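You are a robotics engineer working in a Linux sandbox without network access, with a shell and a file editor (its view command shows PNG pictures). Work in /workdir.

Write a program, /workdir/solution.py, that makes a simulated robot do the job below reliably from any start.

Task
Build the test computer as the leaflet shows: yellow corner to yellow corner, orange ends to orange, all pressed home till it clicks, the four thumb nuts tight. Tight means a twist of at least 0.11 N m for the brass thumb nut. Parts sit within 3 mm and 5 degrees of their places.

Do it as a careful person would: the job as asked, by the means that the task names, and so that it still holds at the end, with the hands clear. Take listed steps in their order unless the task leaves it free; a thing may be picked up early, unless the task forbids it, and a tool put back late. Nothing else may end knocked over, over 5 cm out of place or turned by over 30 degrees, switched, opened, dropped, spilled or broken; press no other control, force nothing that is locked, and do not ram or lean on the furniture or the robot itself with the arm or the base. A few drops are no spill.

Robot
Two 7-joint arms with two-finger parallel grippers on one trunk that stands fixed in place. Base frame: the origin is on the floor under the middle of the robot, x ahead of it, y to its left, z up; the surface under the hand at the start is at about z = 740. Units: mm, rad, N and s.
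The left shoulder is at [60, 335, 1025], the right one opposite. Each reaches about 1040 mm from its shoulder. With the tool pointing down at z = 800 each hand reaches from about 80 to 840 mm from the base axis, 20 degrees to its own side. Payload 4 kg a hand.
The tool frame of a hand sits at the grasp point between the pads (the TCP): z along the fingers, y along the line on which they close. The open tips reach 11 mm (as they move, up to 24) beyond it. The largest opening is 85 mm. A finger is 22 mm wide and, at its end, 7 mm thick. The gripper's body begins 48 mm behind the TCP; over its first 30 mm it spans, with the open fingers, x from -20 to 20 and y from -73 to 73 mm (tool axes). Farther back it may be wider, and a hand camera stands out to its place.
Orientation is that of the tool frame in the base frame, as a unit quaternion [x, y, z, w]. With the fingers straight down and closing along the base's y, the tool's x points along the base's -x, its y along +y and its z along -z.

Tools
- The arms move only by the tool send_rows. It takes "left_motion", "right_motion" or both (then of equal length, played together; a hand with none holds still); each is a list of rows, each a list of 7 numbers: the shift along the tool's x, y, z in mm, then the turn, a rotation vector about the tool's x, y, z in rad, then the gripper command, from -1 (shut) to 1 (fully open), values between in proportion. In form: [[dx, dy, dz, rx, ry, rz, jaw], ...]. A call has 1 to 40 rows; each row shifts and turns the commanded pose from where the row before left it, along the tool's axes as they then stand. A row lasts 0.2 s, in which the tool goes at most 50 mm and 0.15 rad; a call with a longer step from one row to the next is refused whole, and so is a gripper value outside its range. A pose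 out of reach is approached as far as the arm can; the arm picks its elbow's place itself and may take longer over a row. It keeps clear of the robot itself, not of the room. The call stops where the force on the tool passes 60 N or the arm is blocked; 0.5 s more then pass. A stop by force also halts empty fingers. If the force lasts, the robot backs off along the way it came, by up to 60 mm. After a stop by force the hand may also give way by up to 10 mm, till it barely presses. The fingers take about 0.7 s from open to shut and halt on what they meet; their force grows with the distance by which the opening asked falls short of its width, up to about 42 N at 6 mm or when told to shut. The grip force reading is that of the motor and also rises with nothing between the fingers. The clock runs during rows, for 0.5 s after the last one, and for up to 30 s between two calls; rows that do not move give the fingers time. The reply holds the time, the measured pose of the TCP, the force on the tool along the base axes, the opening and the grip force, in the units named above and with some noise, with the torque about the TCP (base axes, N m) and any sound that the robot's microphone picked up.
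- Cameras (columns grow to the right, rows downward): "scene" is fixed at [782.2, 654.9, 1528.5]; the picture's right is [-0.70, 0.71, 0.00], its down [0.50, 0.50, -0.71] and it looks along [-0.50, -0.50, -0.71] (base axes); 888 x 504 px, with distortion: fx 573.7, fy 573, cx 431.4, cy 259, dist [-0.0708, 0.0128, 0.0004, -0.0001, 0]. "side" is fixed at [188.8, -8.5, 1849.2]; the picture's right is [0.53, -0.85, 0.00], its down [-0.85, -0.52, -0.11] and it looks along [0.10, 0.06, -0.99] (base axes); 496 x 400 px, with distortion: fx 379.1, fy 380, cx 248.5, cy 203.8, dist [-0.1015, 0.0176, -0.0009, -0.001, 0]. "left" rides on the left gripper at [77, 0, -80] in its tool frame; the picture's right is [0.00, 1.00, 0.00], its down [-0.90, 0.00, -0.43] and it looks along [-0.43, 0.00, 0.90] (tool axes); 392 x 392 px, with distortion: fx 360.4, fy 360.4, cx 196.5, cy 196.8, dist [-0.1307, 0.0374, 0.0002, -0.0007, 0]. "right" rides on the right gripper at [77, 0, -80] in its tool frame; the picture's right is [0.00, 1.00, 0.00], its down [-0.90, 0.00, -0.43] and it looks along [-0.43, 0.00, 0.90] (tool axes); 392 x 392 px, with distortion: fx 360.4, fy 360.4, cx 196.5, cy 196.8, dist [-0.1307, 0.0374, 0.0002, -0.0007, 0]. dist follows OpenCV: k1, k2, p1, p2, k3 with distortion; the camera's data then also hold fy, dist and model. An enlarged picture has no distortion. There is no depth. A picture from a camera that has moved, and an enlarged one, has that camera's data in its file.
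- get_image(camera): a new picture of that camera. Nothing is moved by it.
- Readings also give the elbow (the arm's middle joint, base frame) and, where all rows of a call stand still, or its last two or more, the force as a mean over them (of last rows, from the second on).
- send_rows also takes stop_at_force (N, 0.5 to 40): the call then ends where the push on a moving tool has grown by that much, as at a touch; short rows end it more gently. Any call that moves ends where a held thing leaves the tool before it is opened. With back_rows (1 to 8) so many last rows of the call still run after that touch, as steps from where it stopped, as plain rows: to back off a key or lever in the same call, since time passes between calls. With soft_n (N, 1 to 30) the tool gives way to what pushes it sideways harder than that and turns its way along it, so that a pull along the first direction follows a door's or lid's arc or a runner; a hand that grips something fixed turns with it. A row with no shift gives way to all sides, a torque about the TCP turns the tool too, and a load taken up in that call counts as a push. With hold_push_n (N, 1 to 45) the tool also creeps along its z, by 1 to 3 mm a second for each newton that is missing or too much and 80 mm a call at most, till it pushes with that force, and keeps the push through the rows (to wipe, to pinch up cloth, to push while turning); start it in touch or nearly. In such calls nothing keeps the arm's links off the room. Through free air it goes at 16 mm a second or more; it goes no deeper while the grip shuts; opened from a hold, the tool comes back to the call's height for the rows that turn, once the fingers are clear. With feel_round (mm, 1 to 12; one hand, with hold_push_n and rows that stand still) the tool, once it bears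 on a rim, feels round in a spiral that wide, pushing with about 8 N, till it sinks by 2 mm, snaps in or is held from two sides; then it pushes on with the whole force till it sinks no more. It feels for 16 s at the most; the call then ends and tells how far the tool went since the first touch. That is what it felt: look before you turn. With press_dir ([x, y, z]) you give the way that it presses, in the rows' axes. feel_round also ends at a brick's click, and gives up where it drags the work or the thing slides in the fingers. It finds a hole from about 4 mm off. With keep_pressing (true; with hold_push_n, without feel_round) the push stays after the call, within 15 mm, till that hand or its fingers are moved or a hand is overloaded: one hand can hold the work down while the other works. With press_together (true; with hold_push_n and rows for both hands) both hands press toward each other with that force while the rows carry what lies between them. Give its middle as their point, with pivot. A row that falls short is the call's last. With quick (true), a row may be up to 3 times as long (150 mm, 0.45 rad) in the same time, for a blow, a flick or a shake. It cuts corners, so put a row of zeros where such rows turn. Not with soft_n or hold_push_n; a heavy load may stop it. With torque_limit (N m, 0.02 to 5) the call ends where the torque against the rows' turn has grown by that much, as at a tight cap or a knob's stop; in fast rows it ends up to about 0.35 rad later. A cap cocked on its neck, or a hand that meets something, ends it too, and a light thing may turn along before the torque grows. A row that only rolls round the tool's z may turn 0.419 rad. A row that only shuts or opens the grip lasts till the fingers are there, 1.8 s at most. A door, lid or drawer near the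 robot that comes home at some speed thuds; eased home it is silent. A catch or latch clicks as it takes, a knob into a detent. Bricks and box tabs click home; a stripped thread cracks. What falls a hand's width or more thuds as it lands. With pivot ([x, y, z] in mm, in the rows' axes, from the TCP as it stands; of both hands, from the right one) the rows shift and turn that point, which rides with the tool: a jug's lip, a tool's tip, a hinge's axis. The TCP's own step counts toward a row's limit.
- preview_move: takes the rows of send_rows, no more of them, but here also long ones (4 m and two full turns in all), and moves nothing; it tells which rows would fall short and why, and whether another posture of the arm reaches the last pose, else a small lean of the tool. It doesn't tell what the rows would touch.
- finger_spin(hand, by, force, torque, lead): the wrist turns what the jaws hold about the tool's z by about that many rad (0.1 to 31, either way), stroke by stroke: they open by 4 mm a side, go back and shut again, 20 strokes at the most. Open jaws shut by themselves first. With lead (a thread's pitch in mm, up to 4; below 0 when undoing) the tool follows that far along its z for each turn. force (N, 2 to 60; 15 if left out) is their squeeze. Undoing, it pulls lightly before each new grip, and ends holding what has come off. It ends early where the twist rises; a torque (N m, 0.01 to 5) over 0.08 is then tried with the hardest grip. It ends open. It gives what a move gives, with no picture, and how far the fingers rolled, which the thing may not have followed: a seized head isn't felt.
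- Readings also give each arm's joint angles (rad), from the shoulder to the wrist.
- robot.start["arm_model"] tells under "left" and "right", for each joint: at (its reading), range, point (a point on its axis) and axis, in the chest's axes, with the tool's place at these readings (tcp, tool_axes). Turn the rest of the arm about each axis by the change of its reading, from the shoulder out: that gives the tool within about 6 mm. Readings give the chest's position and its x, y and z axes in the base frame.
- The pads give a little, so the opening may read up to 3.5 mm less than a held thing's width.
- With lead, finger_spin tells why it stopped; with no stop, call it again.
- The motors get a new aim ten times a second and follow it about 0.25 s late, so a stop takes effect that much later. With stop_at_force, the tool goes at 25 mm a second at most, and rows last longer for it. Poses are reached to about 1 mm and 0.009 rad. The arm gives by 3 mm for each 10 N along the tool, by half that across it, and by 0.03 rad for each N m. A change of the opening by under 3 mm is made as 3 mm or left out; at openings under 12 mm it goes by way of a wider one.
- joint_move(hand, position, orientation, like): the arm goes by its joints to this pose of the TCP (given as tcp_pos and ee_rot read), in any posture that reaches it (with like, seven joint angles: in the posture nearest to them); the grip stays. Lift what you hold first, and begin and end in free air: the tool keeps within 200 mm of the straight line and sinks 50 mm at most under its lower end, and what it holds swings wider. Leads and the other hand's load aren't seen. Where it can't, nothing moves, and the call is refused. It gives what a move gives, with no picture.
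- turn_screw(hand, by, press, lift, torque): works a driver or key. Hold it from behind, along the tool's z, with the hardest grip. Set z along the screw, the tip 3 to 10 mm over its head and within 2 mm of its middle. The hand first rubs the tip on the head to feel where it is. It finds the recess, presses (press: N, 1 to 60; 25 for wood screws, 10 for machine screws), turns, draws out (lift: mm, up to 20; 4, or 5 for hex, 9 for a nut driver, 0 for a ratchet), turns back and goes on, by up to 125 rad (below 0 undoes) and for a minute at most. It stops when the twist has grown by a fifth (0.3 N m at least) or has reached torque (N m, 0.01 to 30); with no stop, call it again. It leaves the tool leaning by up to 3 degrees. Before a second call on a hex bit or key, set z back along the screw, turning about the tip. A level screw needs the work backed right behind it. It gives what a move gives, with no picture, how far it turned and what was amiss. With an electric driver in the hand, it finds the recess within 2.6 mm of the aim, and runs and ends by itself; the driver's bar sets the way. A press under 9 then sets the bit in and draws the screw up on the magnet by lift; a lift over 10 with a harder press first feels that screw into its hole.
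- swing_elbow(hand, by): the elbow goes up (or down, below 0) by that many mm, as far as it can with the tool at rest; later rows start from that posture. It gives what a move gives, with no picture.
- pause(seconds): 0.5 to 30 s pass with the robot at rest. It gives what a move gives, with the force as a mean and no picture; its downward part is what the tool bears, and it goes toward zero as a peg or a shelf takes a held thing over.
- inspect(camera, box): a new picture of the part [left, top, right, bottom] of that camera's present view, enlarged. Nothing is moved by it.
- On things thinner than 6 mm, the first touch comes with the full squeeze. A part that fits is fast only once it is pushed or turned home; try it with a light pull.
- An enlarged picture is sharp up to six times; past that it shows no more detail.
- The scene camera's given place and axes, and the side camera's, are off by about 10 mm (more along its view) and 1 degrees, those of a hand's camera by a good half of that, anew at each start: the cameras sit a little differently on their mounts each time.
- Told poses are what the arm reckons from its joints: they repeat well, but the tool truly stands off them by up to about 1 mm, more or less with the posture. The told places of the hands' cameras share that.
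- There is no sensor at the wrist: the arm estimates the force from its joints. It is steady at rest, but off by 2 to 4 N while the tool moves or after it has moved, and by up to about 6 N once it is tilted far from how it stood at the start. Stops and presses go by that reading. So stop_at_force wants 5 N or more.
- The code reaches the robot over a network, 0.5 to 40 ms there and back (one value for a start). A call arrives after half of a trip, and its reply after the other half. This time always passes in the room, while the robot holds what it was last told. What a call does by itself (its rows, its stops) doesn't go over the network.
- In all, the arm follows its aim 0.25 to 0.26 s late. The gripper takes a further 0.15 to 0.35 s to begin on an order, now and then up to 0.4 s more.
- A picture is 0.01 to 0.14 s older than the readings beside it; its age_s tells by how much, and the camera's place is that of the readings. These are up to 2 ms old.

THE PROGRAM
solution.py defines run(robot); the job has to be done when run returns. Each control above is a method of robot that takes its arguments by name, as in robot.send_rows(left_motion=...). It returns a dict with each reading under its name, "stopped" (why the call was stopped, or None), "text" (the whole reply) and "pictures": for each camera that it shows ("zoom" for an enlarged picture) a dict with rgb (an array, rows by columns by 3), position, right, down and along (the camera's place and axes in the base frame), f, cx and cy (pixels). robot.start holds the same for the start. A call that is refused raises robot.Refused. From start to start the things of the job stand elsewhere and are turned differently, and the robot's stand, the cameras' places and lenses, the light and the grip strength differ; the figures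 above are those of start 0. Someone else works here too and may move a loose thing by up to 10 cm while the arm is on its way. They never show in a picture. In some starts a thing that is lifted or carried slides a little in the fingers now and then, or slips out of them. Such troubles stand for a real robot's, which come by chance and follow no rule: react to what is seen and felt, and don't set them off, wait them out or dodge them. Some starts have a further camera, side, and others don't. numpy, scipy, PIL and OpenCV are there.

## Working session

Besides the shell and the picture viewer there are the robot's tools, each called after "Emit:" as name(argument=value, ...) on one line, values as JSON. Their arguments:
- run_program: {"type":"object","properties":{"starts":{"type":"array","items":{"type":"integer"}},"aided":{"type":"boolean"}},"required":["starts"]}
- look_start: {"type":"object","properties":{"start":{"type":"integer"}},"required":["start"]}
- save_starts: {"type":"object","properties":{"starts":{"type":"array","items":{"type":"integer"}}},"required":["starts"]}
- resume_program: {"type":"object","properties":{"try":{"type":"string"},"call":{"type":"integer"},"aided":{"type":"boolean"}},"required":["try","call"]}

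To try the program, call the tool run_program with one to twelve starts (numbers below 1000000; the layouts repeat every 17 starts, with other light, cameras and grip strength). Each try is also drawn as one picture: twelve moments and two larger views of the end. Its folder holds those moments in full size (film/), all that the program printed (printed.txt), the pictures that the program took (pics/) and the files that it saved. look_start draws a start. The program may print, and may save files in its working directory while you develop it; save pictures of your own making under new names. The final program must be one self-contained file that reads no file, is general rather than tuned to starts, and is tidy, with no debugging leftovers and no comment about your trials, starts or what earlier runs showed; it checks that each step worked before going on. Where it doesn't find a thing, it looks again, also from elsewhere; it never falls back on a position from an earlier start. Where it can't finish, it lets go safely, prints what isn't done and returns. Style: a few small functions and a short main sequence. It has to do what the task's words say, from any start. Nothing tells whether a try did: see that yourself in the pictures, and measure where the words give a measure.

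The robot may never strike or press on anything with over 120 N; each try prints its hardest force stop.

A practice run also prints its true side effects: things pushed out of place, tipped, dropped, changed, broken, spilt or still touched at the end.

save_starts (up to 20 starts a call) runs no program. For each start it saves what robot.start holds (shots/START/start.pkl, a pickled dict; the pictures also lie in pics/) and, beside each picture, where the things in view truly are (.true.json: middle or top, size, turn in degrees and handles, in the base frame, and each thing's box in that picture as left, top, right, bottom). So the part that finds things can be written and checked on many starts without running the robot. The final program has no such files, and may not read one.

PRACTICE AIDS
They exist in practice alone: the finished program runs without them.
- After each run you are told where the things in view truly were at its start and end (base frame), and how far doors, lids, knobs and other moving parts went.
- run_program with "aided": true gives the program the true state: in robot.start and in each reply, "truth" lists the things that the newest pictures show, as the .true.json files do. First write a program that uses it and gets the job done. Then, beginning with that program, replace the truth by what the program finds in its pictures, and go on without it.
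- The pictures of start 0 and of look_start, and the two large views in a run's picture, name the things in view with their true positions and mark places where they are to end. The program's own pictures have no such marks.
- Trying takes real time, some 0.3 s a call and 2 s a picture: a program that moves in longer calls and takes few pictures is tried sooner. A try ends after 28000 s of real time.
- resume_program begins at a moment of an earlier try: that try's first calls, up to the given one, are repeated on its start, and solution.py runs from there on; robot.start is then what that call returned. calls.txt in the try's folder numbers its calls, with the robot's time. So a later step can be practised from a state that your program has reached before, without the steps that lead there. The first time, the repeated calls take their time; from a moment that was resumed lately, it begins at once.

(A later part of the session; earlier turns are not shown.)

View /workdir/w/sc0.png

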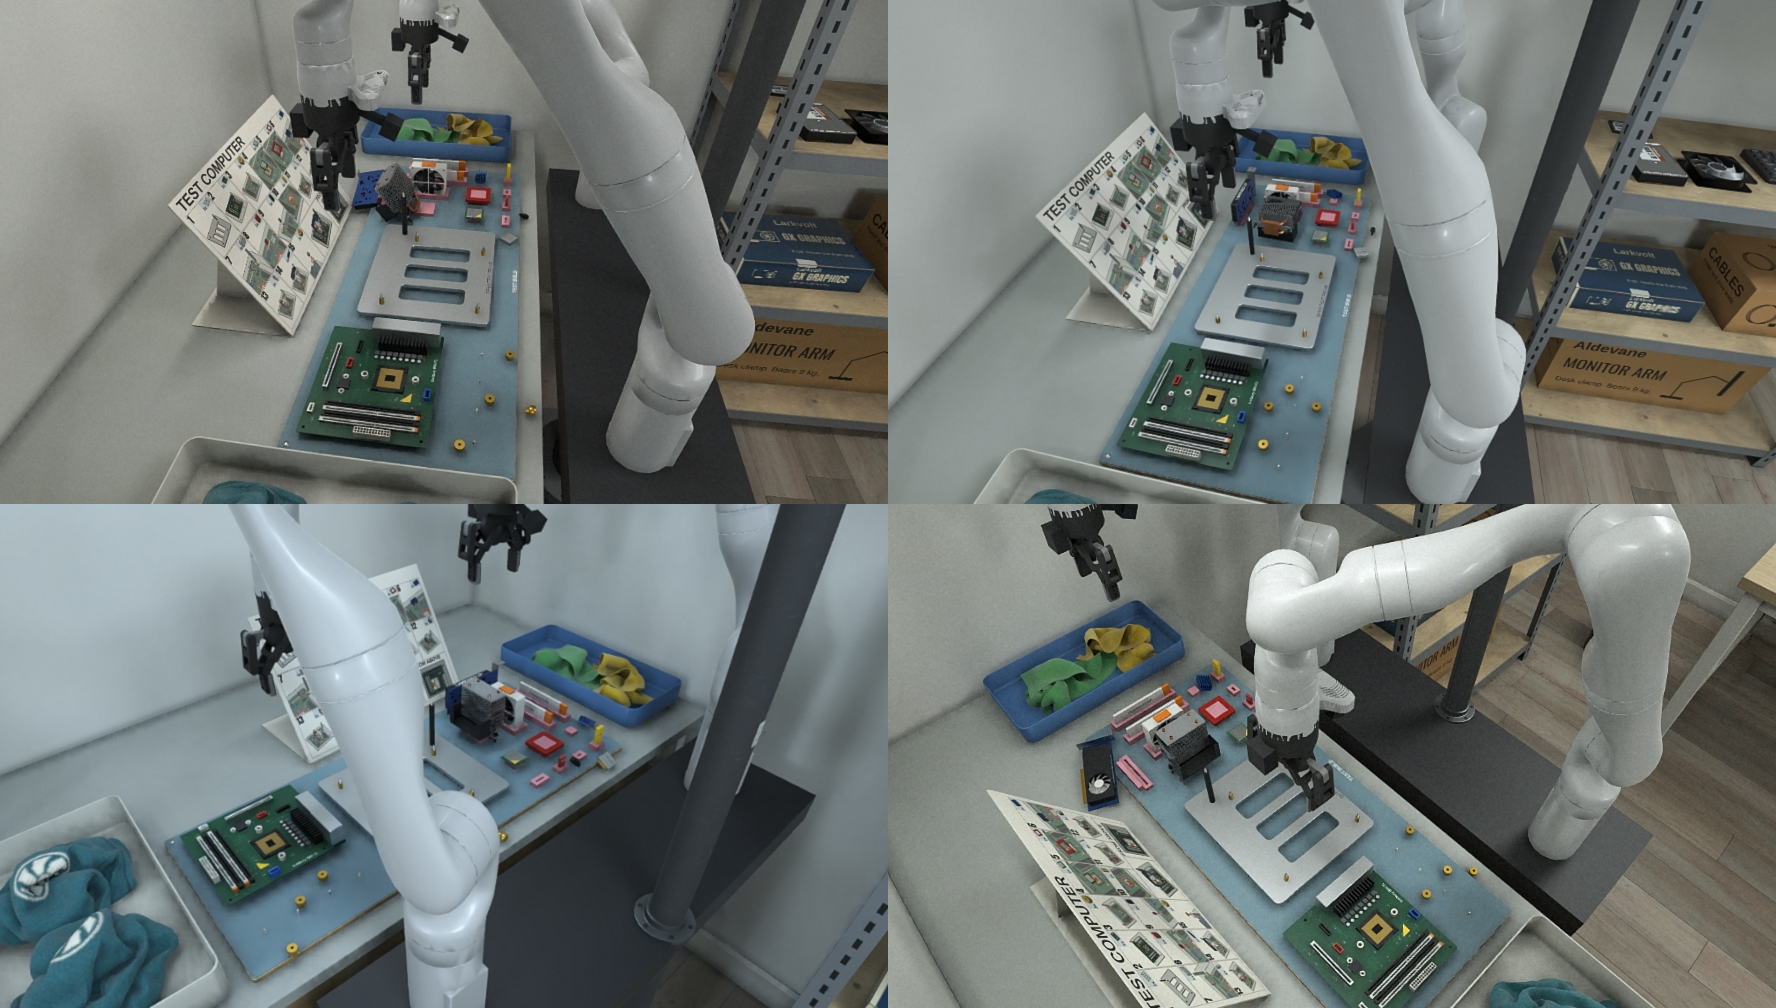

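```bash
cd /workdir; cat > w/tr.py <<'E'
import json,glob,sys
def truth(s):
    th={}
    for c in ['scene','side','left','right']:
        try: d=json.load(open(f'/workdir/shots/{s}/pics/000_{c}.true.json'))
        except: continue
        for t in d['things']:
            th[(t['name'],tuple(t['centre']))]=t
    return [th[k] for k in sorted(th)]
E
python3 -c "
import sys; sys.path.insert(0,'w')
from tr import truth
import collections
T=collections.defaultdict(list)
for s in range(17):
    th=truth(s)
    mb=[t for t in th if t['name']=='green mainboard']
    oy=mb[0]['centre'][1]-385
    print(s,'oy',oy, mb[0]['centre'],mb[0]['yaw'],len(th))
    for t in th:
        c=t['centre']
        T[t['name']].append((s,c[0],c[1]-oy,c[2],t['yaw'],t['tilt']))
for n,v in T.items():
    print(n)
    print('  ',' | '.join('%d: %d %d %d y%d t%d'%x for x in v))
"

```

```text
0 oy 0.0 [458.0, 385.0, 782.0] -90.0 16
1 oy -100.0 [458.0, 285.0, 782.0] -90.0 16
2 oy -100.0 [458.0, 285.0, 782.0] -90.0 16
3 oy 0.0 [458.0, 385.0, 782.0] -90.0 16
4 oy -150.0 [458.0, 235.0, 782.0] -90.0 16
5 oy -150.0 [458.0, 235.0, 782.0] -90.0 16
6 oy -150.0 [458.0, 235.0, 782.0] -90.0 16
7 oy -100.0 [458.0, 285.0, 782.0] -90.0 16
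8 oy -100.0 [458.0, 285.0, 782.0] -90.0 16
9 oy -350.0 [608.0, 35.0, 782.0] -90.0 16
10 oy -100.0 [458.0, 285.0, 782.0] -90.0 16
11 oy 0.0 [458.0, 385.0, 782.0] -90.0 16
12 oy -450.0 [608.0, -65.0, 782.0] -90.0 16
13 oy -100.0 [458.0, 285.0, 782.0] -90.0 16
14 oy -100.0 [458.0, 285.0, 782.0] -90.0 16
15 oy -150.0 [458.0, 235.0, 782.0] -90.0 16
16 oy -200.0 [458.0, 185.0, 782.0] -90.0 16
beeper module
   0: 338 -299 757 y58 t90 | 1: 230 -120 751 y147 t124 | 2: 221 -161 746 y0 t90 | 3: 262 -179 757 y-97 t90 | 5: 228 32 746 y-98 t90 | 6: 256 -295 757 y13 t90 | 7: 224 -202 752 y177 t180 | 8: 239 -233 757 y-33 t90 | 9: 445 -258 757 y-38 t90 | 10: 269 -31 757 y39 t90 | 11: 295 -227 757 y-65 t90 | 12: 397 -319 752 y-74 t180 | 13: 257 -322 745 y-91 t71 | 14: 229 -8 746 y-100 t90 | 15: 373 -339 746 y111 t90 | 16: 249 -287 757 y-40 t90
boot stick
   0: 270 -255 778 y-90 t0 | 1: 270 -255 778 y-90 t0 | 2: 270 -255 778 y-90 t0 | 3: 270 -255 778 y-90 t0 | 4: 270 -255 778 y-90 t0 | 5: 270 -255 778 y-90 t0 | 6: 270 -255 778 y-90 t0 | 7: 270 -255 778 y-90 t0 | 8: 270 -255 778 y-90 t0 | 9: 420 -255 778 y-90 t0 | 10: 270 -255 778 y-90 t0 | 11: 270 -255 778 y-90 t0 | 12: 420 -255 778 y-90 t0 | 13: 270 -255 778 y-90 t0 | 14: 270 -255 778 y-90 t0 | 15: 270 -255 778 y-90 t0 | 16: 270 -255 778 y-90 t0
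brass thumb nut
   0: 254 494 758 y117 t0 | 0: 263 126 758 y103 t0 | 0: 313 381 758 y-80 t0 | 0: 396 513 758 y-24 t0 | 1: 217 395 748 y90 t90 | 1: 252 301 758 y-69 t0 | 1: 280 393 758 y-161 t0 | 1: 318 477 758 y158 t0 | 2: 261 356 758 y-29 t0 | 2: 313 331 758 y-104 t0 | 2: 329 439 758 y-132 t0 | 2: 339 371 758 y-52 t0 | 3: 217 65 748 y93 t90 | 3: 240 451 758 y-89 t0 | 3: 306 400 758 y-73 t0 | 3: 328 348 758 y90 t0 | 4: 229 421 747 y-26 t0 | 4: 255 292 758 y139 t0 | 4: 267 390 758 y163 t0 | 4: 328 394 758 y-15 t0 | 5: 223 372 748 y86 t90 | 5: 278 376 758 y-90 t0 | 5: 320 477 758 y-63 t0 | 5: 326 293 758 y149 t0 | 6: 213 201 748 y91 t90 | 6: 239 369 758 y13 t0 | 6: 255 434 758 y90 t0 | 6: 323 449 758 y79 t0 | 7: 256 379 758 y-122 t0 | 7: 270 514 758 y170 t0 | 7: 298 300 758 y-90 t0 | 7: 307 491 758 y-117 t0 | 8: 316 412 758 y26 t0 | 8: 327 507 758 y108 t0 | 8: 397 525 748 y-28 t58 | 8: 576 154 758 y133 t0 | 9: 377 396 747 y59 t0 | 9: 404 303 758 y-55 t0 | 9: 405 478 758 y-50 t0 | 9: 462 514 758 y65 t0 | 10: 247 104 758 y-68 t0 | 10: 247 490 758 y-48 t0 | 10: 336 401 758 y37 t0 | 10: 337 484 758 y-83 t0 | 11: 254 445 758 y-72 t0 | 11: 258 325 758 y102 t0 | 11: 291 497 758 y-174 t0 | 11: 323 398 758 y36 t0 | 12: 392 410 758 y-27 t0 | 12: 410 367 758 y140 t0 | 12: 480 509 758 y20 t0 | 12: 700 193 758 y21 t0 | 13: 240 466 758 y1 t0 | 13: 256 376 758 y178 t0 | 13: 268 232 758 y78 t0 | 13: 297 381 758 y-134 t0 | 14: 241 509 758 y124 t0 | 14: 258 192 758 y-23 t0 | 14: 265 366 758 y-137 t0 | 14: 334 453 758 y147 t0 | 15: 240 202 758 y30 t0 | 15: 241 352 758 y-144 t0 | 15: 289 444 758 y38 t0 | 15: 333 422 758 y108 t0 | 16: 210 412 748 y91 t90 | 16: 242 254 758 y148 t0 | 16: 317 490 758 y-37 t0 | 16: 342 390 758 y85 t0
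chipset heat sink
   0: 290 -301 757 y-140 t15 | 1: 336 -255 765 y-90 t0 | 2: 338 -282 761 y137 t16 | 3: 338 -308 755 y-76 t32 | 4: 307 -257 761 y-114 t21 | 5: 264 -322 751 y-150 t32 | 6: 256 24 760 y-52 t0 | 7: 304 -256 760 y-108 t0 | 8: 336 -255 765 y-90 t0 | 9: 383 -309 754 y-135 t24 | 10: 304 -297 760 y176 t0 | 11: 267 -290 760 y-2 t0 | 12: 461 -314 754 y-112 t25 | 13: 336 -255 765 y-90 t0 | 14: 336 -255 765 y-90 t0 | 15: 324 -307 756 y94 t39 | 16: 226 -180 751 y-97 t31
cooler fan
   0: 596 -191 781 y178 t0 | 1: 453 -178 792 y-90 t0 | 2: 453 -178 792 y-90 t0 | 3: 453 -178 792 y-90 t0 | 4: 453 -178 792 y-90 t0 | 5: 453 -178 792 y-90 t0 | 6: 453 -178 792 y-90 t0 | 7: 453 -178 792 y-90 t0 | 8: 453 -178 792 y-90 t0 | 9: 603 -178 792 y-90 t0 | 10: 453 -178 792 y-90 t0 | 11: 453 -178 792 y-90 t0 | 12: 603 -178 792 y-90 t0 | 13: 453 -178 792 y-90 t0 | 14: 453 -178 792 y-90 t0 | 15: 453 -178 792 y-90 t0 | 16: 453 -178 792 y-90 t0
green mainboard
   0: 458 385 782 y-90 t0 | 1: 458 385 782 y-90 t0 | 2: 458 385 782 y-90 t0 | 3: 458 385 782 y-90 t0 | 4: 458 385 782 y-90 t0 | 5: 458 385 782 y-90 t0 | 6: 458 385 782 y-90 t0 | 7: 458 385 782 y-90 t0 | 8: 458 385 782 y-90 t0 | 9: 608 385 782 y-90 t0 | 10: 458 385 782 y-90 t0 | 11: 458 385 782 y-90 t0 | 12: 608 385 782 y-90 t0 | 13: 458 385 782 y-90 t0 | 14: 458 385 782 y-90 t0 | 15: 458 385 782 y-90 t0 | 16: 458 385 782 y-90 t0
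processor
   0: 340 -90 767 y-90 t0 | 1: 340 -90 767 y-90 t0 | 2: 340 -90 767 y-90 t0 | 3: 340 -90 767 y-90 t0 | 4: 340 -90 767 y-90 t0 | 5: 340 -90 767 y-90 t0 | 6: 340 -90 767 y-90 t0 | 7: 340 -90 767 y-90 t0 | 8: 340 -90 767 y-90 t0 | 9: 490 -90 767 y-90 t0 | 10: 340 -90 767 y-90 t0 | 11: 340 -90 767 y-90 t0 | 12: 490 -90 767 y-90 t0 | 13: 340 -90 767 y-90 t0 | 14: 340 -90 767 y-90 t0 | 15: 340 -90 767 y-90 t0 | 16: 340 -90 767 y-90 t0
security module
   0: 270 -145 769 y-90 t0 | 1: 270 -145 769 y-90 t0 | 2: 270 -145 769 y-90 t0 | 3: 270 -145 769 y-90 t0 | 4: 270 -145 769 y-90 t0 | 5: 270 -145 769 y-90 t0 | 6: 270 -145 769 y-90 t0 | 7: 270 -145 769 y-90 t0 | 8: 270 -145 769 y-90 t0 | 9: 420 -145 769 y-90 t0 | 10: 270 -145 769 y-90 t0 | 11: 270 -145 769 y-90 t0 | 12: 420 -145 769 y-90 t0 | 13: 270 -145 769 y-90 t0 | 14: 270 -145 769 y-90 t0 | 15: 270 -145 769 y-90 t0 | 16: 270 -145 769 y-90 t0
socket frame
   0: 336 -172 764 y-90 t0 | 1: 336 -172 764 y-90 t0 | 2: 336 -172 764 y-90 t0 | 3: 336 -172 764 y-90 t0 | 4: 336 -172 764 y-90 t0 | 5: 336 -172 764 y-90 t0 | 6: 336 -172 764 y-90 t0 | 7: 336 -172 764 y-90 t0 | 8: 336 -172 764 y-90 t0 | 9: 486 -172 764 y-90 t0 | 10: 336 -172 764 y-90 t0 | 11: 336 -172 764 y-90 t0 | 12: 486 -172 764 y-90 t0 | 13: 336 -172 764 y-90 t0 | 14: 336 -172 764 y-90 t0 | 15: 336 -172 764 y-90 t0 | 16: 336 -172 764 y-90 t0
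tower cooler
   0: 453 -95 808 y-90 t0 | 1: 517 -97 792 y177 t36 | 2: 445 -101 785 y-91 t90 | 3: 453 -95 808 y-90 t0 | 4: 453 -95 808 y-90 t0 | 5: 453 -95 808 y-90 t0 | 6: 453 -95 808 y-90 t0 | 7: 453 -95 808 y-90 t0 | 8: 453 -95 808 y-90 t0 | 9: 603 -95 808 y-90 t0 | 10: 453 -95 808 y-90 t0 | 11: 453 -95 808 y-90 t0 | 12: 603 -95 808 y-90 t0 | 13: 453 -95 808 y-90 t0 | 14: 453 -95 808 y-90 t0 | 15: 452 -91 785 y-108 t90 | 16: 453 -95 808 y-90 t0
white memory module
   0: 443 -284 769 y-90 t3 | 0: 443 -236 769 y-90 t3 | 1: 443 -284 769 y-90 t3 | 1: 443 -236 769 y-90 t3 | 2: 443 -284 769 y-90 t3 | 2: 443 -236 769 y-90 t3 | 3: 443 -284 769 y-90 t3 | 3: 443 -236 769 y-90 t3 | 4: 443 -284 769 y-90 t3 | 4: 443 -236 769 y-90 t3 | 5: 443 -284 769 y-90 t3 | 5: 443 -236 769 y-90 t3 | 6: 443 -284 769 y-90 t3 | 6: 443 -236 769 y-90 t3 | 7: 443 -284 769 y-90 t3 | 7: 443 -236 769 y-90 t3 | 8: 443 -284 769 y-90 t3 | 8: 443 -236 769 y-90 t3 | 9: 593 -284 769 y-90 t3 | 9: 593 -236 769 y-90 t3 | 10: 443 -284 769 y-90 t3 | 10: 443 -236 769 y-90 t3 | 11: 443 -284 769 y-90 t3 | 11: 443 -236 769 y-90 t3 | 12: 593 -284 769 y-90 t3 | 12: 593 -236 769 y-90 t3 | 13: 443 -284 769 y-90 t3 | 13: 443 -236 769 y-90 t3 | 14: 443 -284 769 y-90 t3 | 14: 443 -236 769 y-90 t3 | 15: 443 -284 769 y-90 t3 | 15: 443 -236 769 y-90 t3 | 16: 443 -284 769 y-90 t3 | 16: 443 -236 769 y-90 t3
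wireless module
   0: 249 22 755 y-122 t90 | 1: 260 -26 755 y142 t90 | 2: 239 -66 755 y-157 t90 | 3: 229 -233 751 y1 t90 | 4: 247 -108 755 y26 t90 | 5: 244 -184 755 y9 t90 | 6: 228 -243 751 y-7 t93 | 7: 226 -42 751 y117 t70 | 8: 234 11 754 y-42 t107 | 9: 384 -142 754 y-59 t112 | 10: 354 -315 751 y-91 t90 | 11: 229 -161 752 y41 t75 | 12: 384 -47 754 y-59 t112 | 13: 226 -308 752 y-122 t106 | 14: 253 -45 755 y117 t90 | 15: 231 -98 752 y28 t79 | 16: 219 -96 744 y89 t90
small video card
   4: 596 -214 759 y-117 t83
```

View /workdir/w/sc1.png

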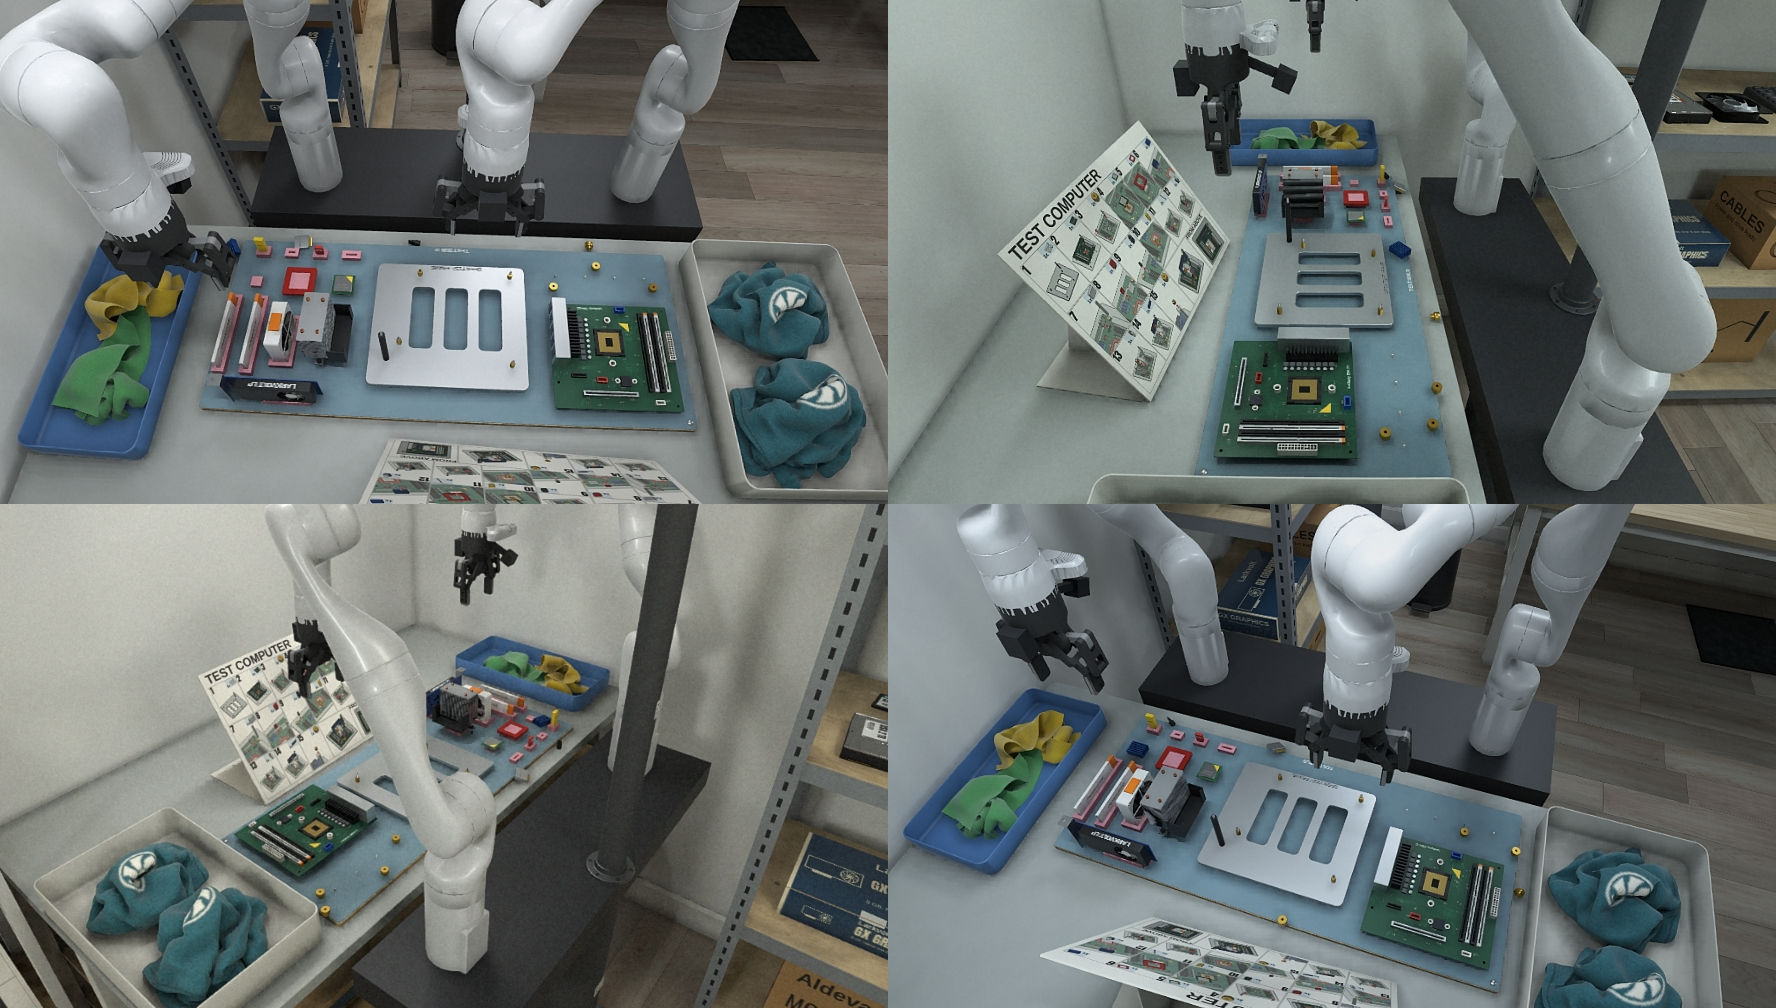

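```bash
cd /workdir; cat > solution.py <<'E'
import numpy as np, time
from scipy.spatial.transform import Rotation as Rot
from PIL import Image
def pose(r,h): return np.array(r[h+'_tcp_pos'],float), Rot.from_quat(r[h+'_ee_rot']).as_matrix()
def goto(robot,r,h,p,R,jaw=1,**kw):
    p0,R0=pose(r,h)
    rv=Rot.from_matrix(R0.T@R).as_rotvec()
    n=int(max(np.linalg.norm(p-p0)/45,np.linalg.norm(rv)/0.14))+1
    rows=[];Rc=R0
    for i in range(n):
        rows.append(list(Rc.T@(p-p0)/n)+list(rv/n)+[jaw]); Rc=Rc@Rot.from_rotvec(rv/n).as_matrix()
    return robot.send_rows(**{h+'_motion':rows},**kw)
def run(robot):
    r=robot.start
    print(dir(robot))
    D=np.diag([-1.,1,-1])
    R=Rot.from_euler('y',-25,degrees=True).as_matrix()@D
    t=time.time()
    r=goto(robot,r,'left',np.array([480,200,1080.]),R)
    print(time.time()-t, r['text'], list(r.keys()), list(r['pictures']))
    t=time.time()
    g=robot.get_image(camera='left'); print(time.time()-t,g['text'], list(g['pictures']))
    for j in range(3):
      for i in range(3):
        t=time.time()
        z=robot.inspect(camera='left',box=[i*120,j*120,i*120+150,j*120+150])
        p=z['pictures']['zoom']
        print(time.time()-t,z['text'],{a:(b.shape if a=='rgb' else b) for a,b in p.items()})
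E
```

```text
(no output)
```

Emit:
run_program(starts=[0])

```text
start 0: the program ran to its end; ended at 2 s after 11 calls; force stops 0; side effects: none; picture: runs/002_start0/film.png
truly, at the start (base frame, mm): green mainboard middle [458.0, 385.0, 782.0], turned -90.0 degrees; processor middle [340.0, -90.0, 767.0], turned -90.0 degrees; brass thumb nut middle [396.0, 513.0, 758.0], turned -24.0 degrees; brass thumb nut middle [254.0, 494.0, 758.0], turned 117.0 degrees; brass thumb nut middle [313.0, 381.0, 758.0], turned -80.0 degrees; brass thumb nut middle [263.0, 126.0, 758.0], turned 103.0 degrees; socket frame middle [336.0, -172.0, 764.0], turned -90.0 degrees; chipset heat sink middle [290.0, -301.0, 757.0], turned -140.0 degrees; wireless module middle [249.0, 22.0, 755.0], turned -122.0 degrees; security module middle [270.0, -145.0, 769.0], turned -90.0 degrees; beeper module middle [338.0, -299.0, 757.0], turned 58.0 degrees; boot stick middle [270.0, -255.0, 778.0], turned -90.0 degrees; white memory module middle [443.0, -236.0, 769.0], turned -90.0 degrees; white memory module middle [443.0, -284.0, 769.0], turned -90.0 degrees; tower cooler middle [453.0, -95.0, 808.0], turned -90.0 degrees; cooler fan middle [596.0, -191.0, 781.0], turned 178.0 degrees
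truly, at the end (base frame, mm): green mainboard middle [458.0, 385.0, 782.0], turned -90.0 degrees; processor middle [340.0, -90.0, 767.0], turned -90.0 degrees; brass thumb nut middle [396.0, 513.0, 758.0], turned -24.0 degrees; brass thumb nut middle [254.0, 494.0, 758.0], turned 117.0 degrees; brass thumb nut middle [313.0, 381.0, 758.0], turned -80.0 degrees; brass thumb nut middle [263.0, 126.0, 758.0], turned 103.0 degrees; socket frame middle [336.0, -172.0, 764.0], turned -90.0 degrees; chipset heat sink middle [290.0, -301.0, 757.0], turned -140.0 degrees; wireless module middle [249.0, 22.0, 755.0], turned -122.0 degrees; security module middle [270.0, -145.0, 769.0], turned -90.0 degrees; beeper module middle [338.0, -299.0, 757.0], turned 58.0 degrees; boot stick middle [270.0, -255.0, 778.0], turned -90.0 degrees; white memory module middle [443.0, -236.0, 769.0], turned -90.0 degrees; white memory module middle [443.0, -284.0, 769.0], turned -90.0 degrees; tower cooler middle [453.0, -95.0, 808.0], turned -90.0 degrees; cooler fan middle [596.0, -191.0, 781.0], turned 178.0 degrees
': array([ 375.9,  198. , 1121.3]), 'right': array([-0.0018,  1.    ,  0.0031]), 'down': array([ 0.6386, -0.0013,  0.7695]), 'along': array([ 0.7695,  0.0034, -0.6386]), 'f': 888.5, 'cx': 199.4, 'cy': 507.5, 'age_s': 0.07, 'rgb': (392, 392, 3)}
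0.39046692848205566 2.37 times; it has an f, cx and cy of its own {'position': array([ 375.9,  198. , 1121.2]), 'right': array([-0.0018,  1.    ,  0.0031]), 'down': array([ 0.6386, -0.0013,  0.7695]), 'along': array([ 0.7695,  0.0034, -0.6386]), 'f': 854.8, 'cx': -103.7, 'cy': 503.5, 'age_s': 0.067, 'rgb': (392, 392, 3)}
0.36486172676086426 2.47 times; it has an f, cx and cy of its own {'position': array([ 375.9,  198. , 1121.2]), 'right': array([-0.0018,  1.    ,  0.0031]), 'down': array([ 0.6385, -0.0013,  0.7695]), 'along': array([ 0.7695,  0.0033, -0.6385]), 'f': 890.5, 'cx': 507.1, 'cy': 200.6, 'age_s': 0.087, 'rgb': (392, 392, 3)}
0.3580777645111084 2.58 times; it has an f, cx and cy of its own {'position': array([ 375.9,  198. , 1121.2]), 'right': array([-0.0017,  1.    ,  0.0031]), 'down': array([ 0.6385, -0.0013,  0.7695]), 'along': array([ 0.7695,  0.0033, -0.6385]), 'f': 930.8, 'cx': 199.8, 'cy': 200.6, 'age_s': 0.084, 'rgb': (392, 392, 3)}
0.38173890113830566 2.47 times; it has an f, cx and cy of its own {'position': array([ 375.9,  198. , 1121.2]), 'right': array([-0.0017,  1.    ,  0.0031]), 'down': array([ 0.6386, -0.0013,  0.7695]), 'along': array([ 0.7695,  0.0033, -0.6386]), 'f': 889.0, 'cx': -107.6, 'cy': 200.6, 'age_s': 0.08, 'rgb': (392, 392, 3)}
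0.36765360832214355 2.38 times; it has an f, cx and cy of its own {'position': array([ 375.9,  198. , 1121.1]), 'right': array([-0.0017,  1.    ,  0.0031]), 'down': array([ 0.6386, -0.0013,  0.7695]), 'along': array([ 0.7695,  0.0033, -0.6386]), 'f': 858.9, 'cx': 503.2, 'cy': -103.3, 'age_s': 0.077, 'rgb': (392, 392, 3)}
0.3586740493774414 2.48 times; it has an f, cx and cy of its own {'position': array([ 375.9,  198. , 1121.1]), 'right': array([-0.0018,  1.    ,  0.0031]), 'down': array([ 0.6386, -0.0013,  0.7695]), 'along': array([ 0.7695,  0.0033, -0.6386]), 'f': 892.0, 'cx': 199.4, 'cy': -107.3, 'age_s': 0.064, 'rgb': (392, 392, 3)}
0.355440616607666 2.38 times; it has an f, cx and cy of its own {'position': array([ 375.9,  198. , 1121.1]), 'right': array([-0.0018,  1.    ,  0.003 ]), 'down': array([ 0.6386, -0.0012,  0.7695]), 'along': array([ 0.7695,  0.0033, -0.6386]), 'f': 857.1, 'cx': -103.9, 'cy': -103.0, 'age_s': 0.084, 'rgb': (392, 392, 3)}
```

```bash
cd /workdir; ls -R runs | head -60; head -c 2500 runs/002_start0/printed.txt; cat runs/002_start0/calls.txt | cut -c1-200
```

```text
runs:
002_start0

runs/002_start0:
calls.txt
film
film.png
pics
printed.txt
solution.py

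runs/002_start0/film:
00_0s.png
01_0s.png
02_0s.png
03_0s.png
04_0s.png
05_0s.png
06_2s.png
07_2s.png
08_2s.png
09_2s.png
10_2s.png
11_2s.png

runs/002_start0/pics:
000_left.json
000_left.png
000_right.json
000_right.png
000_scene.json
000_scene.png
000_side.json
000_side.png
002_left.json
002_left.png
003_zoom.json
003_zoom.png
004_zoom.json
004_zoom.png
005_zoom.json
005_zoom.png
006_zoom.json
006_zoom.png
007_zoom.json
007_zoom.png
008_zoom.json
008_zoom.png
009_zoom.json
009_zoom.png
010_zoom.json
010_zoom.png
011_zoom.json
011_zoom.png
['Refused', '__class__', '__delattr__', '__dict__', '__dir__', '__doc__', '__eq__', '__firstlineno__', '__format__', '__ge__', '__getattr__', '__getattribute__', '__getstate__', '__gt__', '__hash__', '__init__', '__init_subclass__', '__le__', '__lt__', '__module__', '__ne__', '__new__', '__reduce__', '__reduce_ex__', '__repr__', '__setattr__', '__sizeof__', '__static_attributes__', '__str__', '__subclasshook__', '__weakref__', '_answer', '_n', 'start']
1.3449244499206543 time_s: 1.5
left_tcp_pos: [480.4, 199.5, 1080.5]
left_ee_rot: [-0.001, 0.977, 0.002, 0.215]
left_ft_force: [-2.1, 0.8, 0.0]
left_torque: [0.04, -0.54, -0.11]
left_width: 85.2
left_grip_force: 0.0
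left_joint angles: [-0.061, 0.058, -0.508, 1.791, 0.267, 0.922, 2.578]
left_elbow: [80.8, 337.0, 1444.8]
right_tcp_pos: [435.6, -147.1, 1070.0]
right_ee_rot: [0.0, 1.0, 0.0, -0.001]
right_ft_force: [-0.3, -0.3, 0.6]
right_torque: [0.01, -0.02, -0.03]
right_width: 85.2
right_grip_force: 0.0
right_joint angles: [-0.059, 0.34, -0.723, 1.459, 0.225, 1.429, 2.475]
right_elbow: [196.1, -345.0, 1422.9]
left joints allow a turn about the tool's z of: [0.524, -5.585]
chest position: [-0.1, 0.0, 1025.0]
chest axes: [[1.0, 0.0, 0.0], [0.0, 1.0, 0.0], [0.0, 0.0, 1.0]] ['stopped', 'text', 'time_s', 'left_tcp_pos', 'left_ee_rot', 'left_ft_force', 'left_torque', 'left_width', 'left_grip_force', 'left_joint angles', 'left_elbow', 'right_tcp_pos', 'right_ee_rot', 'right_ft_force', 'right_torque', 'right_width', 'right_grip_force', 'right_joint angles', 'right_elbow', "left joints allow a turn about the tool's z of", 'chest position', 'chest axes', 'pictures'] []
0.5602083206176758 taken ['left']
0.482372522354126 2.37 times; it has an f, cx and cy of its own {'position': array([ 375.8,  198.1, 1121.3]), 'right': array([-0.0019,  1.    ,  0.0032]), 'down': array([ 0.6387, -0.0012,  0.7694]), 'along': array([ 0.7694,  0.0035, -0.6387]), 'f': 855.7, 'cx': 502.4, 'cy': 503.6, 'age_s': 0.073, 'rgb': (392, 392, 3)}
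0.4110836982727051 2.47 times; it has an f, cx and cy of its own {'position': array([ 375.9,  198. , 1121.3]), 'right': array([-0.0018,  1.    ,  0.0031]), 'down': array([ 0.6386, -0.0013,  0.7695]), 'along': array([ 0.7695,  0.0034, -0.6386]), 'f': 888.5, 'cx': 199.4, 'cy': 507.5, 'age_s': 0.07, 'rgb': (392, 392, 3)}
0.39046692848205566 2.37 times; it has an f, cx and cy of its own {'position': array([ 375.9,  198. , 1121.2]), 'right': array([-0.0018,  1.    ,  0.0031]), 'down': array([ 0.6386, -0.0013,  0.71 1.5 s send_rows
2 1.5 s get_image
3 1.6 s inspect
4 1.6 s inspect
5 1.6 s inspect
6 1.6 s inspect
7 1.7 s inspect
8 1.7 s inspect
9 1.7 s inspect
10 1.8 s inspect
11 1.8 s inspect
```

```bash
cd /workdir; python3 -c "
from PIL import Image
W=Image.new('RGB',(392*3,392*3))
for k in range(9):
    W.paste(Image.open(f'runs/002_start0/pics/{k+3:03d}_zoom.png'),((k%3)*392,(k//3)*392))
W.rotate(180).save('w/a.png')
"
```

```text
(no output)
```

View /workdir/w/a.png

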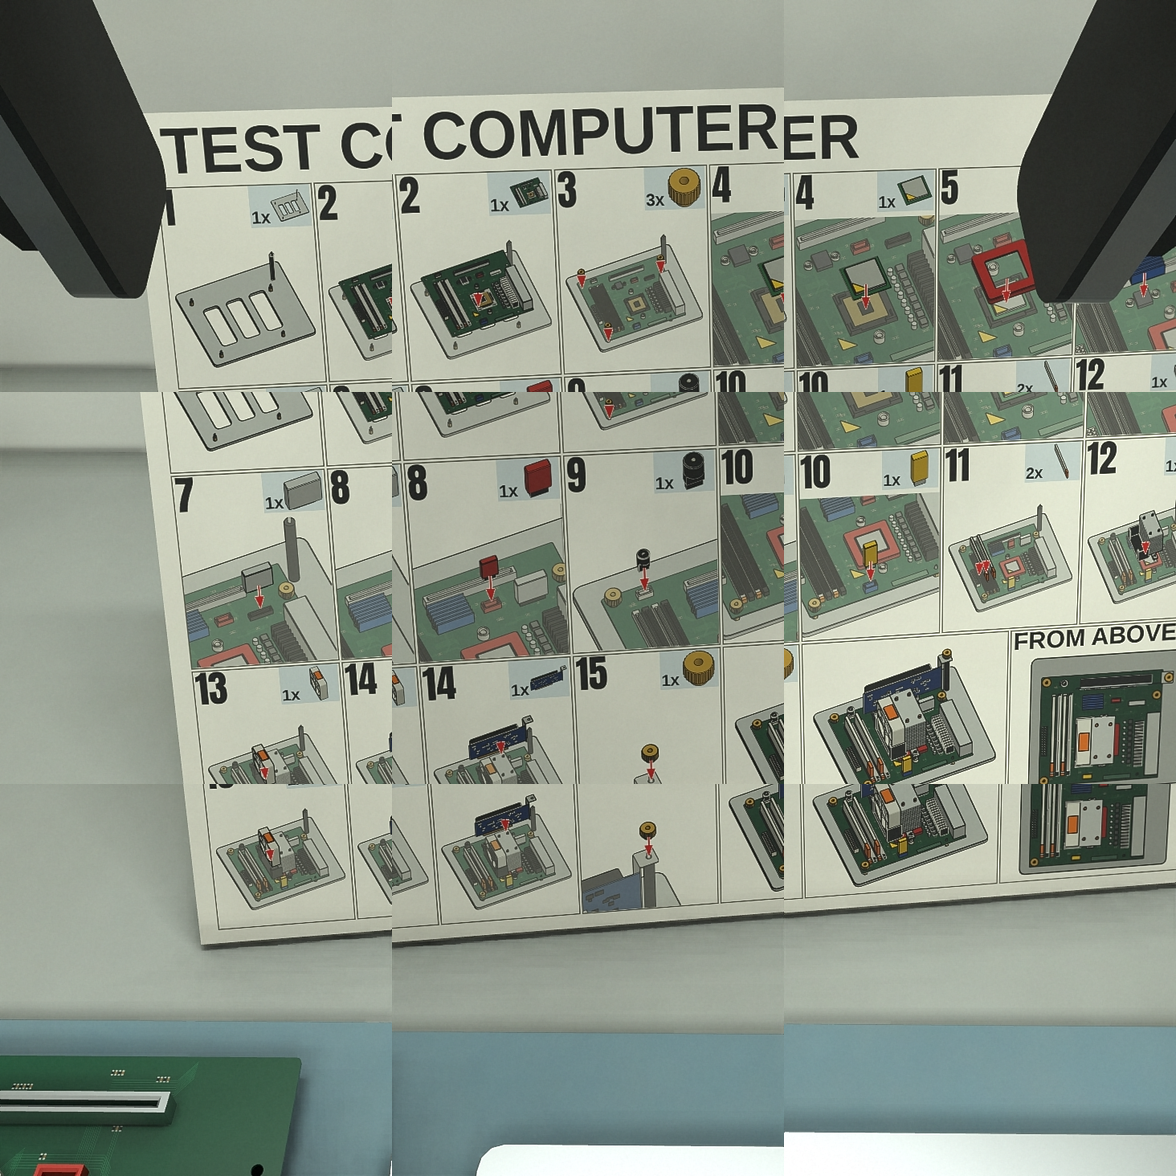

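```bash
cd /workdir; cat > w/lib0.py <<'E'
import numpy as np, time, pickle, os
from scipy.spatial.transform import Rotation as Rot
from PIL import Image
D=np.diag([-1.,1,-1])
def rot(ax,d): return Rot.from_euler(ax,d,degrees=True).as_matrix()
class X:
    def __init__(s,robot):
        s.robot=robot; s.r=robot.start; s.jaw={'left':1,'right':1}; s.shots={}
    def pose(s,h): return np.array(s.r[h+'_tcp_pos'],float), Rot.from_quat(s.r[h+'_ee_rot']).as_matrix()
    def goto(s,h,p,R=None,jaw=None,step=45,**kw):
        p=np.array(p,float)
        p0,R0=s.pose(h)
        if R is None: R=R0
        if jaw is not None: s.jaw[h]=jaw
        rv=Rot.from_matrix(R0.T@R).as_rotvec()
        n=int(max(np.linalg.norm(p-p0)/step,np.linalg.norm(rv)/0.14))+1
        rows=[];Rc=R0
        for i in range(n):
            rows.append(list(Rc.T@(p-p0)/n)+list(rv/n)+[s.jaw[h]]); Rc=Rc@Rot.from_rotvec(rv/n).as_matrix()
        s.r=s.robot.send_rows(**{h+'_motion':rows},**kw)
        e=np.linalg.norm(s.pose(h)[0]-p)
        if e>3 or s.r['stopped']: print('goto',h,p,'err',round(e,1),s.r['stopped'])
        return s.r
    def look(s,h,target,dist,R):
        # put target on the camera axis
        c=np.array([77,0,-80.]); a=np.array([-0.43,0,0.903])
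        s.goto(h,np.array(target)-R@(c+a*dist),R)
    def shot(s,name,cam,box=None):
        if box is None: p=s.robot.get_image(camera=cam)['pictures'][cam]
        else: p=s.robot.inspect(camera=cam,box=[int(round(b)) for b in box])['pictures']['zoom']
        p=dict(p); 
        if cam in('left','right'): p['tcp']=s.pose(cam)
        s.shots[name]=p
        return p
    def zoom_at(s,name,cam,P,half):
        p0,R0=s.pose(cam)
        q=R0.T@(np.array(P)-p0)-np.array([77,0,-80.])
        x,y,z=q[1],q@np.array([-.903,0,-.43]),q@np.array([-.43,0,.903])
        x/=z;y/=z;k=1-0.1307*(x*x+y*y)
        u,v=196.5+360.4*x*k,196.8+360.4*y*k
        u=np.clip(u,half,391-half);v=np.clip(v,half,391-half)
        return s.shot(name,cam,[u-half,v-half,u+half,v+half])
    def save(s,f='shots.pkl'):
        pickle.dump(s.shots,open(f,'wb'))
E
cat w/lib0.py - > solution.py <<'E'
def run(robot):
    x=X(robot)
    print(os.getcwd(), os.listdir('.'), os.path.exists('/workdir/w'))
    x.goto('left',[500,180,1060.],rot('y',-30)@D)
    x.shot('full','left')
    x.goto('left',[520,150,1090.],rot('y',-32)@D)
    x.shot('full2','left')
    for j in range(4):
      for i in range(5):
        x.shot(f'l{j}{i}','left',[i*74,40+j*74,i*74+95,40+j*74+95])
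    x.save()
E
cat > w/mont.py <<'E'
import sys,pickle,glob,numpy as np
from PIL import Image,ImageDraw
def last(): return sorted(glob.glob('/workdir/runs/*'))[-1]
def mont(ims,cols,out='/workdir/w/a.png',rot=False,names=None,scale=1):
    w=max(i.shape[1] for i in ims);h=max(i.shape[0] for i in ims)
    rows=(len(ims)+cols-1)//cols
    W=Image.new('RGB',(w*cols,h*rows))
    for k,i in enumerate(ims):
        im=Image.fromarray(np.ascontiguousarray(i[::-1,::-1] if rot else i))
        if names: ImageDraw.Draw(im).text((3,3),names[k],fill=(255,0,255))
        W.paste(im,((k%cols)*w,(k//cols)*h))
    if scale!=1: W=W.resize((int(W.width*scale),int(W.height*scale)),Image.LANCZOS)
    W.save(out)
def load(run=None):
    return pickle.load(open((run or last())+'/shots.pkl','rb'))
if __name__=='__main__':
    import re
    S=load(sys.argv[4] if len(sys.argv)>4 else None); ks=[k for k in S if re.match(sys.argv[1],k)]
    mont([S[k]['rgb'] for k in ks],int(sys.argv[2]),rot=len(sys.argv)>3 and sys.argv[3]=='r',names=ks)
E
```

```text
(no output)
```

Emit:
run_program(starts=[0])

```text
start 0: the program ran to its end; ended at 3 s after 24 calls; force stops 0; side effects: none; picture: runs/003_start0/film.png
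truly, at the start (base frame, mm): green mainboard middle [458.0, 385.0, 782.0], turned -90.0 degrees; processor middle [340.0, -90.0, 767.0], turned -90.0 degrees; brass thumb nut middle [396.0, 513.0, 758.0], turned -24.0 degrees; brass thumb nut middle [254.0, 494.0, 758.0], turned 117.0 degrees; brass thumb nut middle [313.0, 381.0, 758.0], turned -80.0 degrees; brass thumb nut middle [263.0, 126.0, 758.0], turned 103.0 degrees; socket frame middle [336.0, -172.0, 764.0], turned -90.0 degrees; chipset heat sink middle [290.0, -301.0, 757.0], turned -140.0 degrees; wireless module middle [249.0, 22.0, 755.0], turned -122.0 degrees; security module middle [270.0, -145.0, 769.0], turned -90.0 degrees; beeper module middle [338.0, -299.0, 757.0], turned 58.0 degrees; boot stick middle [270.0, -255.0, 778.0], turned -90.0 degrees; white memory module middle [443.0, -236.0, 769.0], turned -90.0 degrees; white memory module middle [443.0, -284.0, 769.0], turned -90.0 degrees; tower cooler middle [453.0, -95.0, 808.0], turned -90.0 degrees; cooler fan middle [596.0, -191.0, 781.0], turned 178.0 degrees
truly, at the end (base frame, mm): green mainboard middle [458.0, 385.0, 782.0], turned -90.0 degrees; processor middle [340.0, -90.0, 767.0], turned -90.0 degrees; brass thumb nut middle [396.0, 513.0, 758.0], turned -24.0 degrees; brass thumb nut middle [254.0, 494.0, 758.0], turned 117.0 degrees; brass thumb nut middle [313.0, 381.0, 758.0], turned -80.0 degrees; brass thumb nut middle [263.0, 126.0, 758.0], turned 103.0 degrees; socket frame middle [336.0, -172.0, 764.0], turned -90.0 degrees; chipset heat sink middle [290.0, -301.0, 757.0], turned -140.0 degrees; wireless module middle [249.0, 22.0, 755.0], turned -122.0 degrees; security module middle [270.0, -145.0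, 769.0], turned -90.0 degrees; beeper module middle [338.0, -299.0, 757.0], turned 58.0 degrees; boot stick middle [270.0, -255.0, 778.0], turned -90.0 degrees; white memory module middle [443.0, -236.0, 769.0], turned -90.0 degrees; white memory module middle [443.0, -284.0, 769.0], turned -90.0 degrees; tower cooler middle [453.0, -95.0, 808.0], turned -90.0 degrees; cooler fan middle [596.0, -191.0, 781.0], turned 178.0 degrees
/workdir/runs/003_start0 ['.link', 'solution.py', 'printed.txt', 'pics'] True
```

```bash
cd /workdir; python3 -c "
import sys; sys.path.insert(0,'w')
from mont import *
S=load()
ks=[f'l{j}{i}' for j in (3,2,1,0) for i in (4,3,2,1,0)]
mont([S[k]['rgb'] for k in ks],5,rot=True)
"
```

```text
(no output)
```

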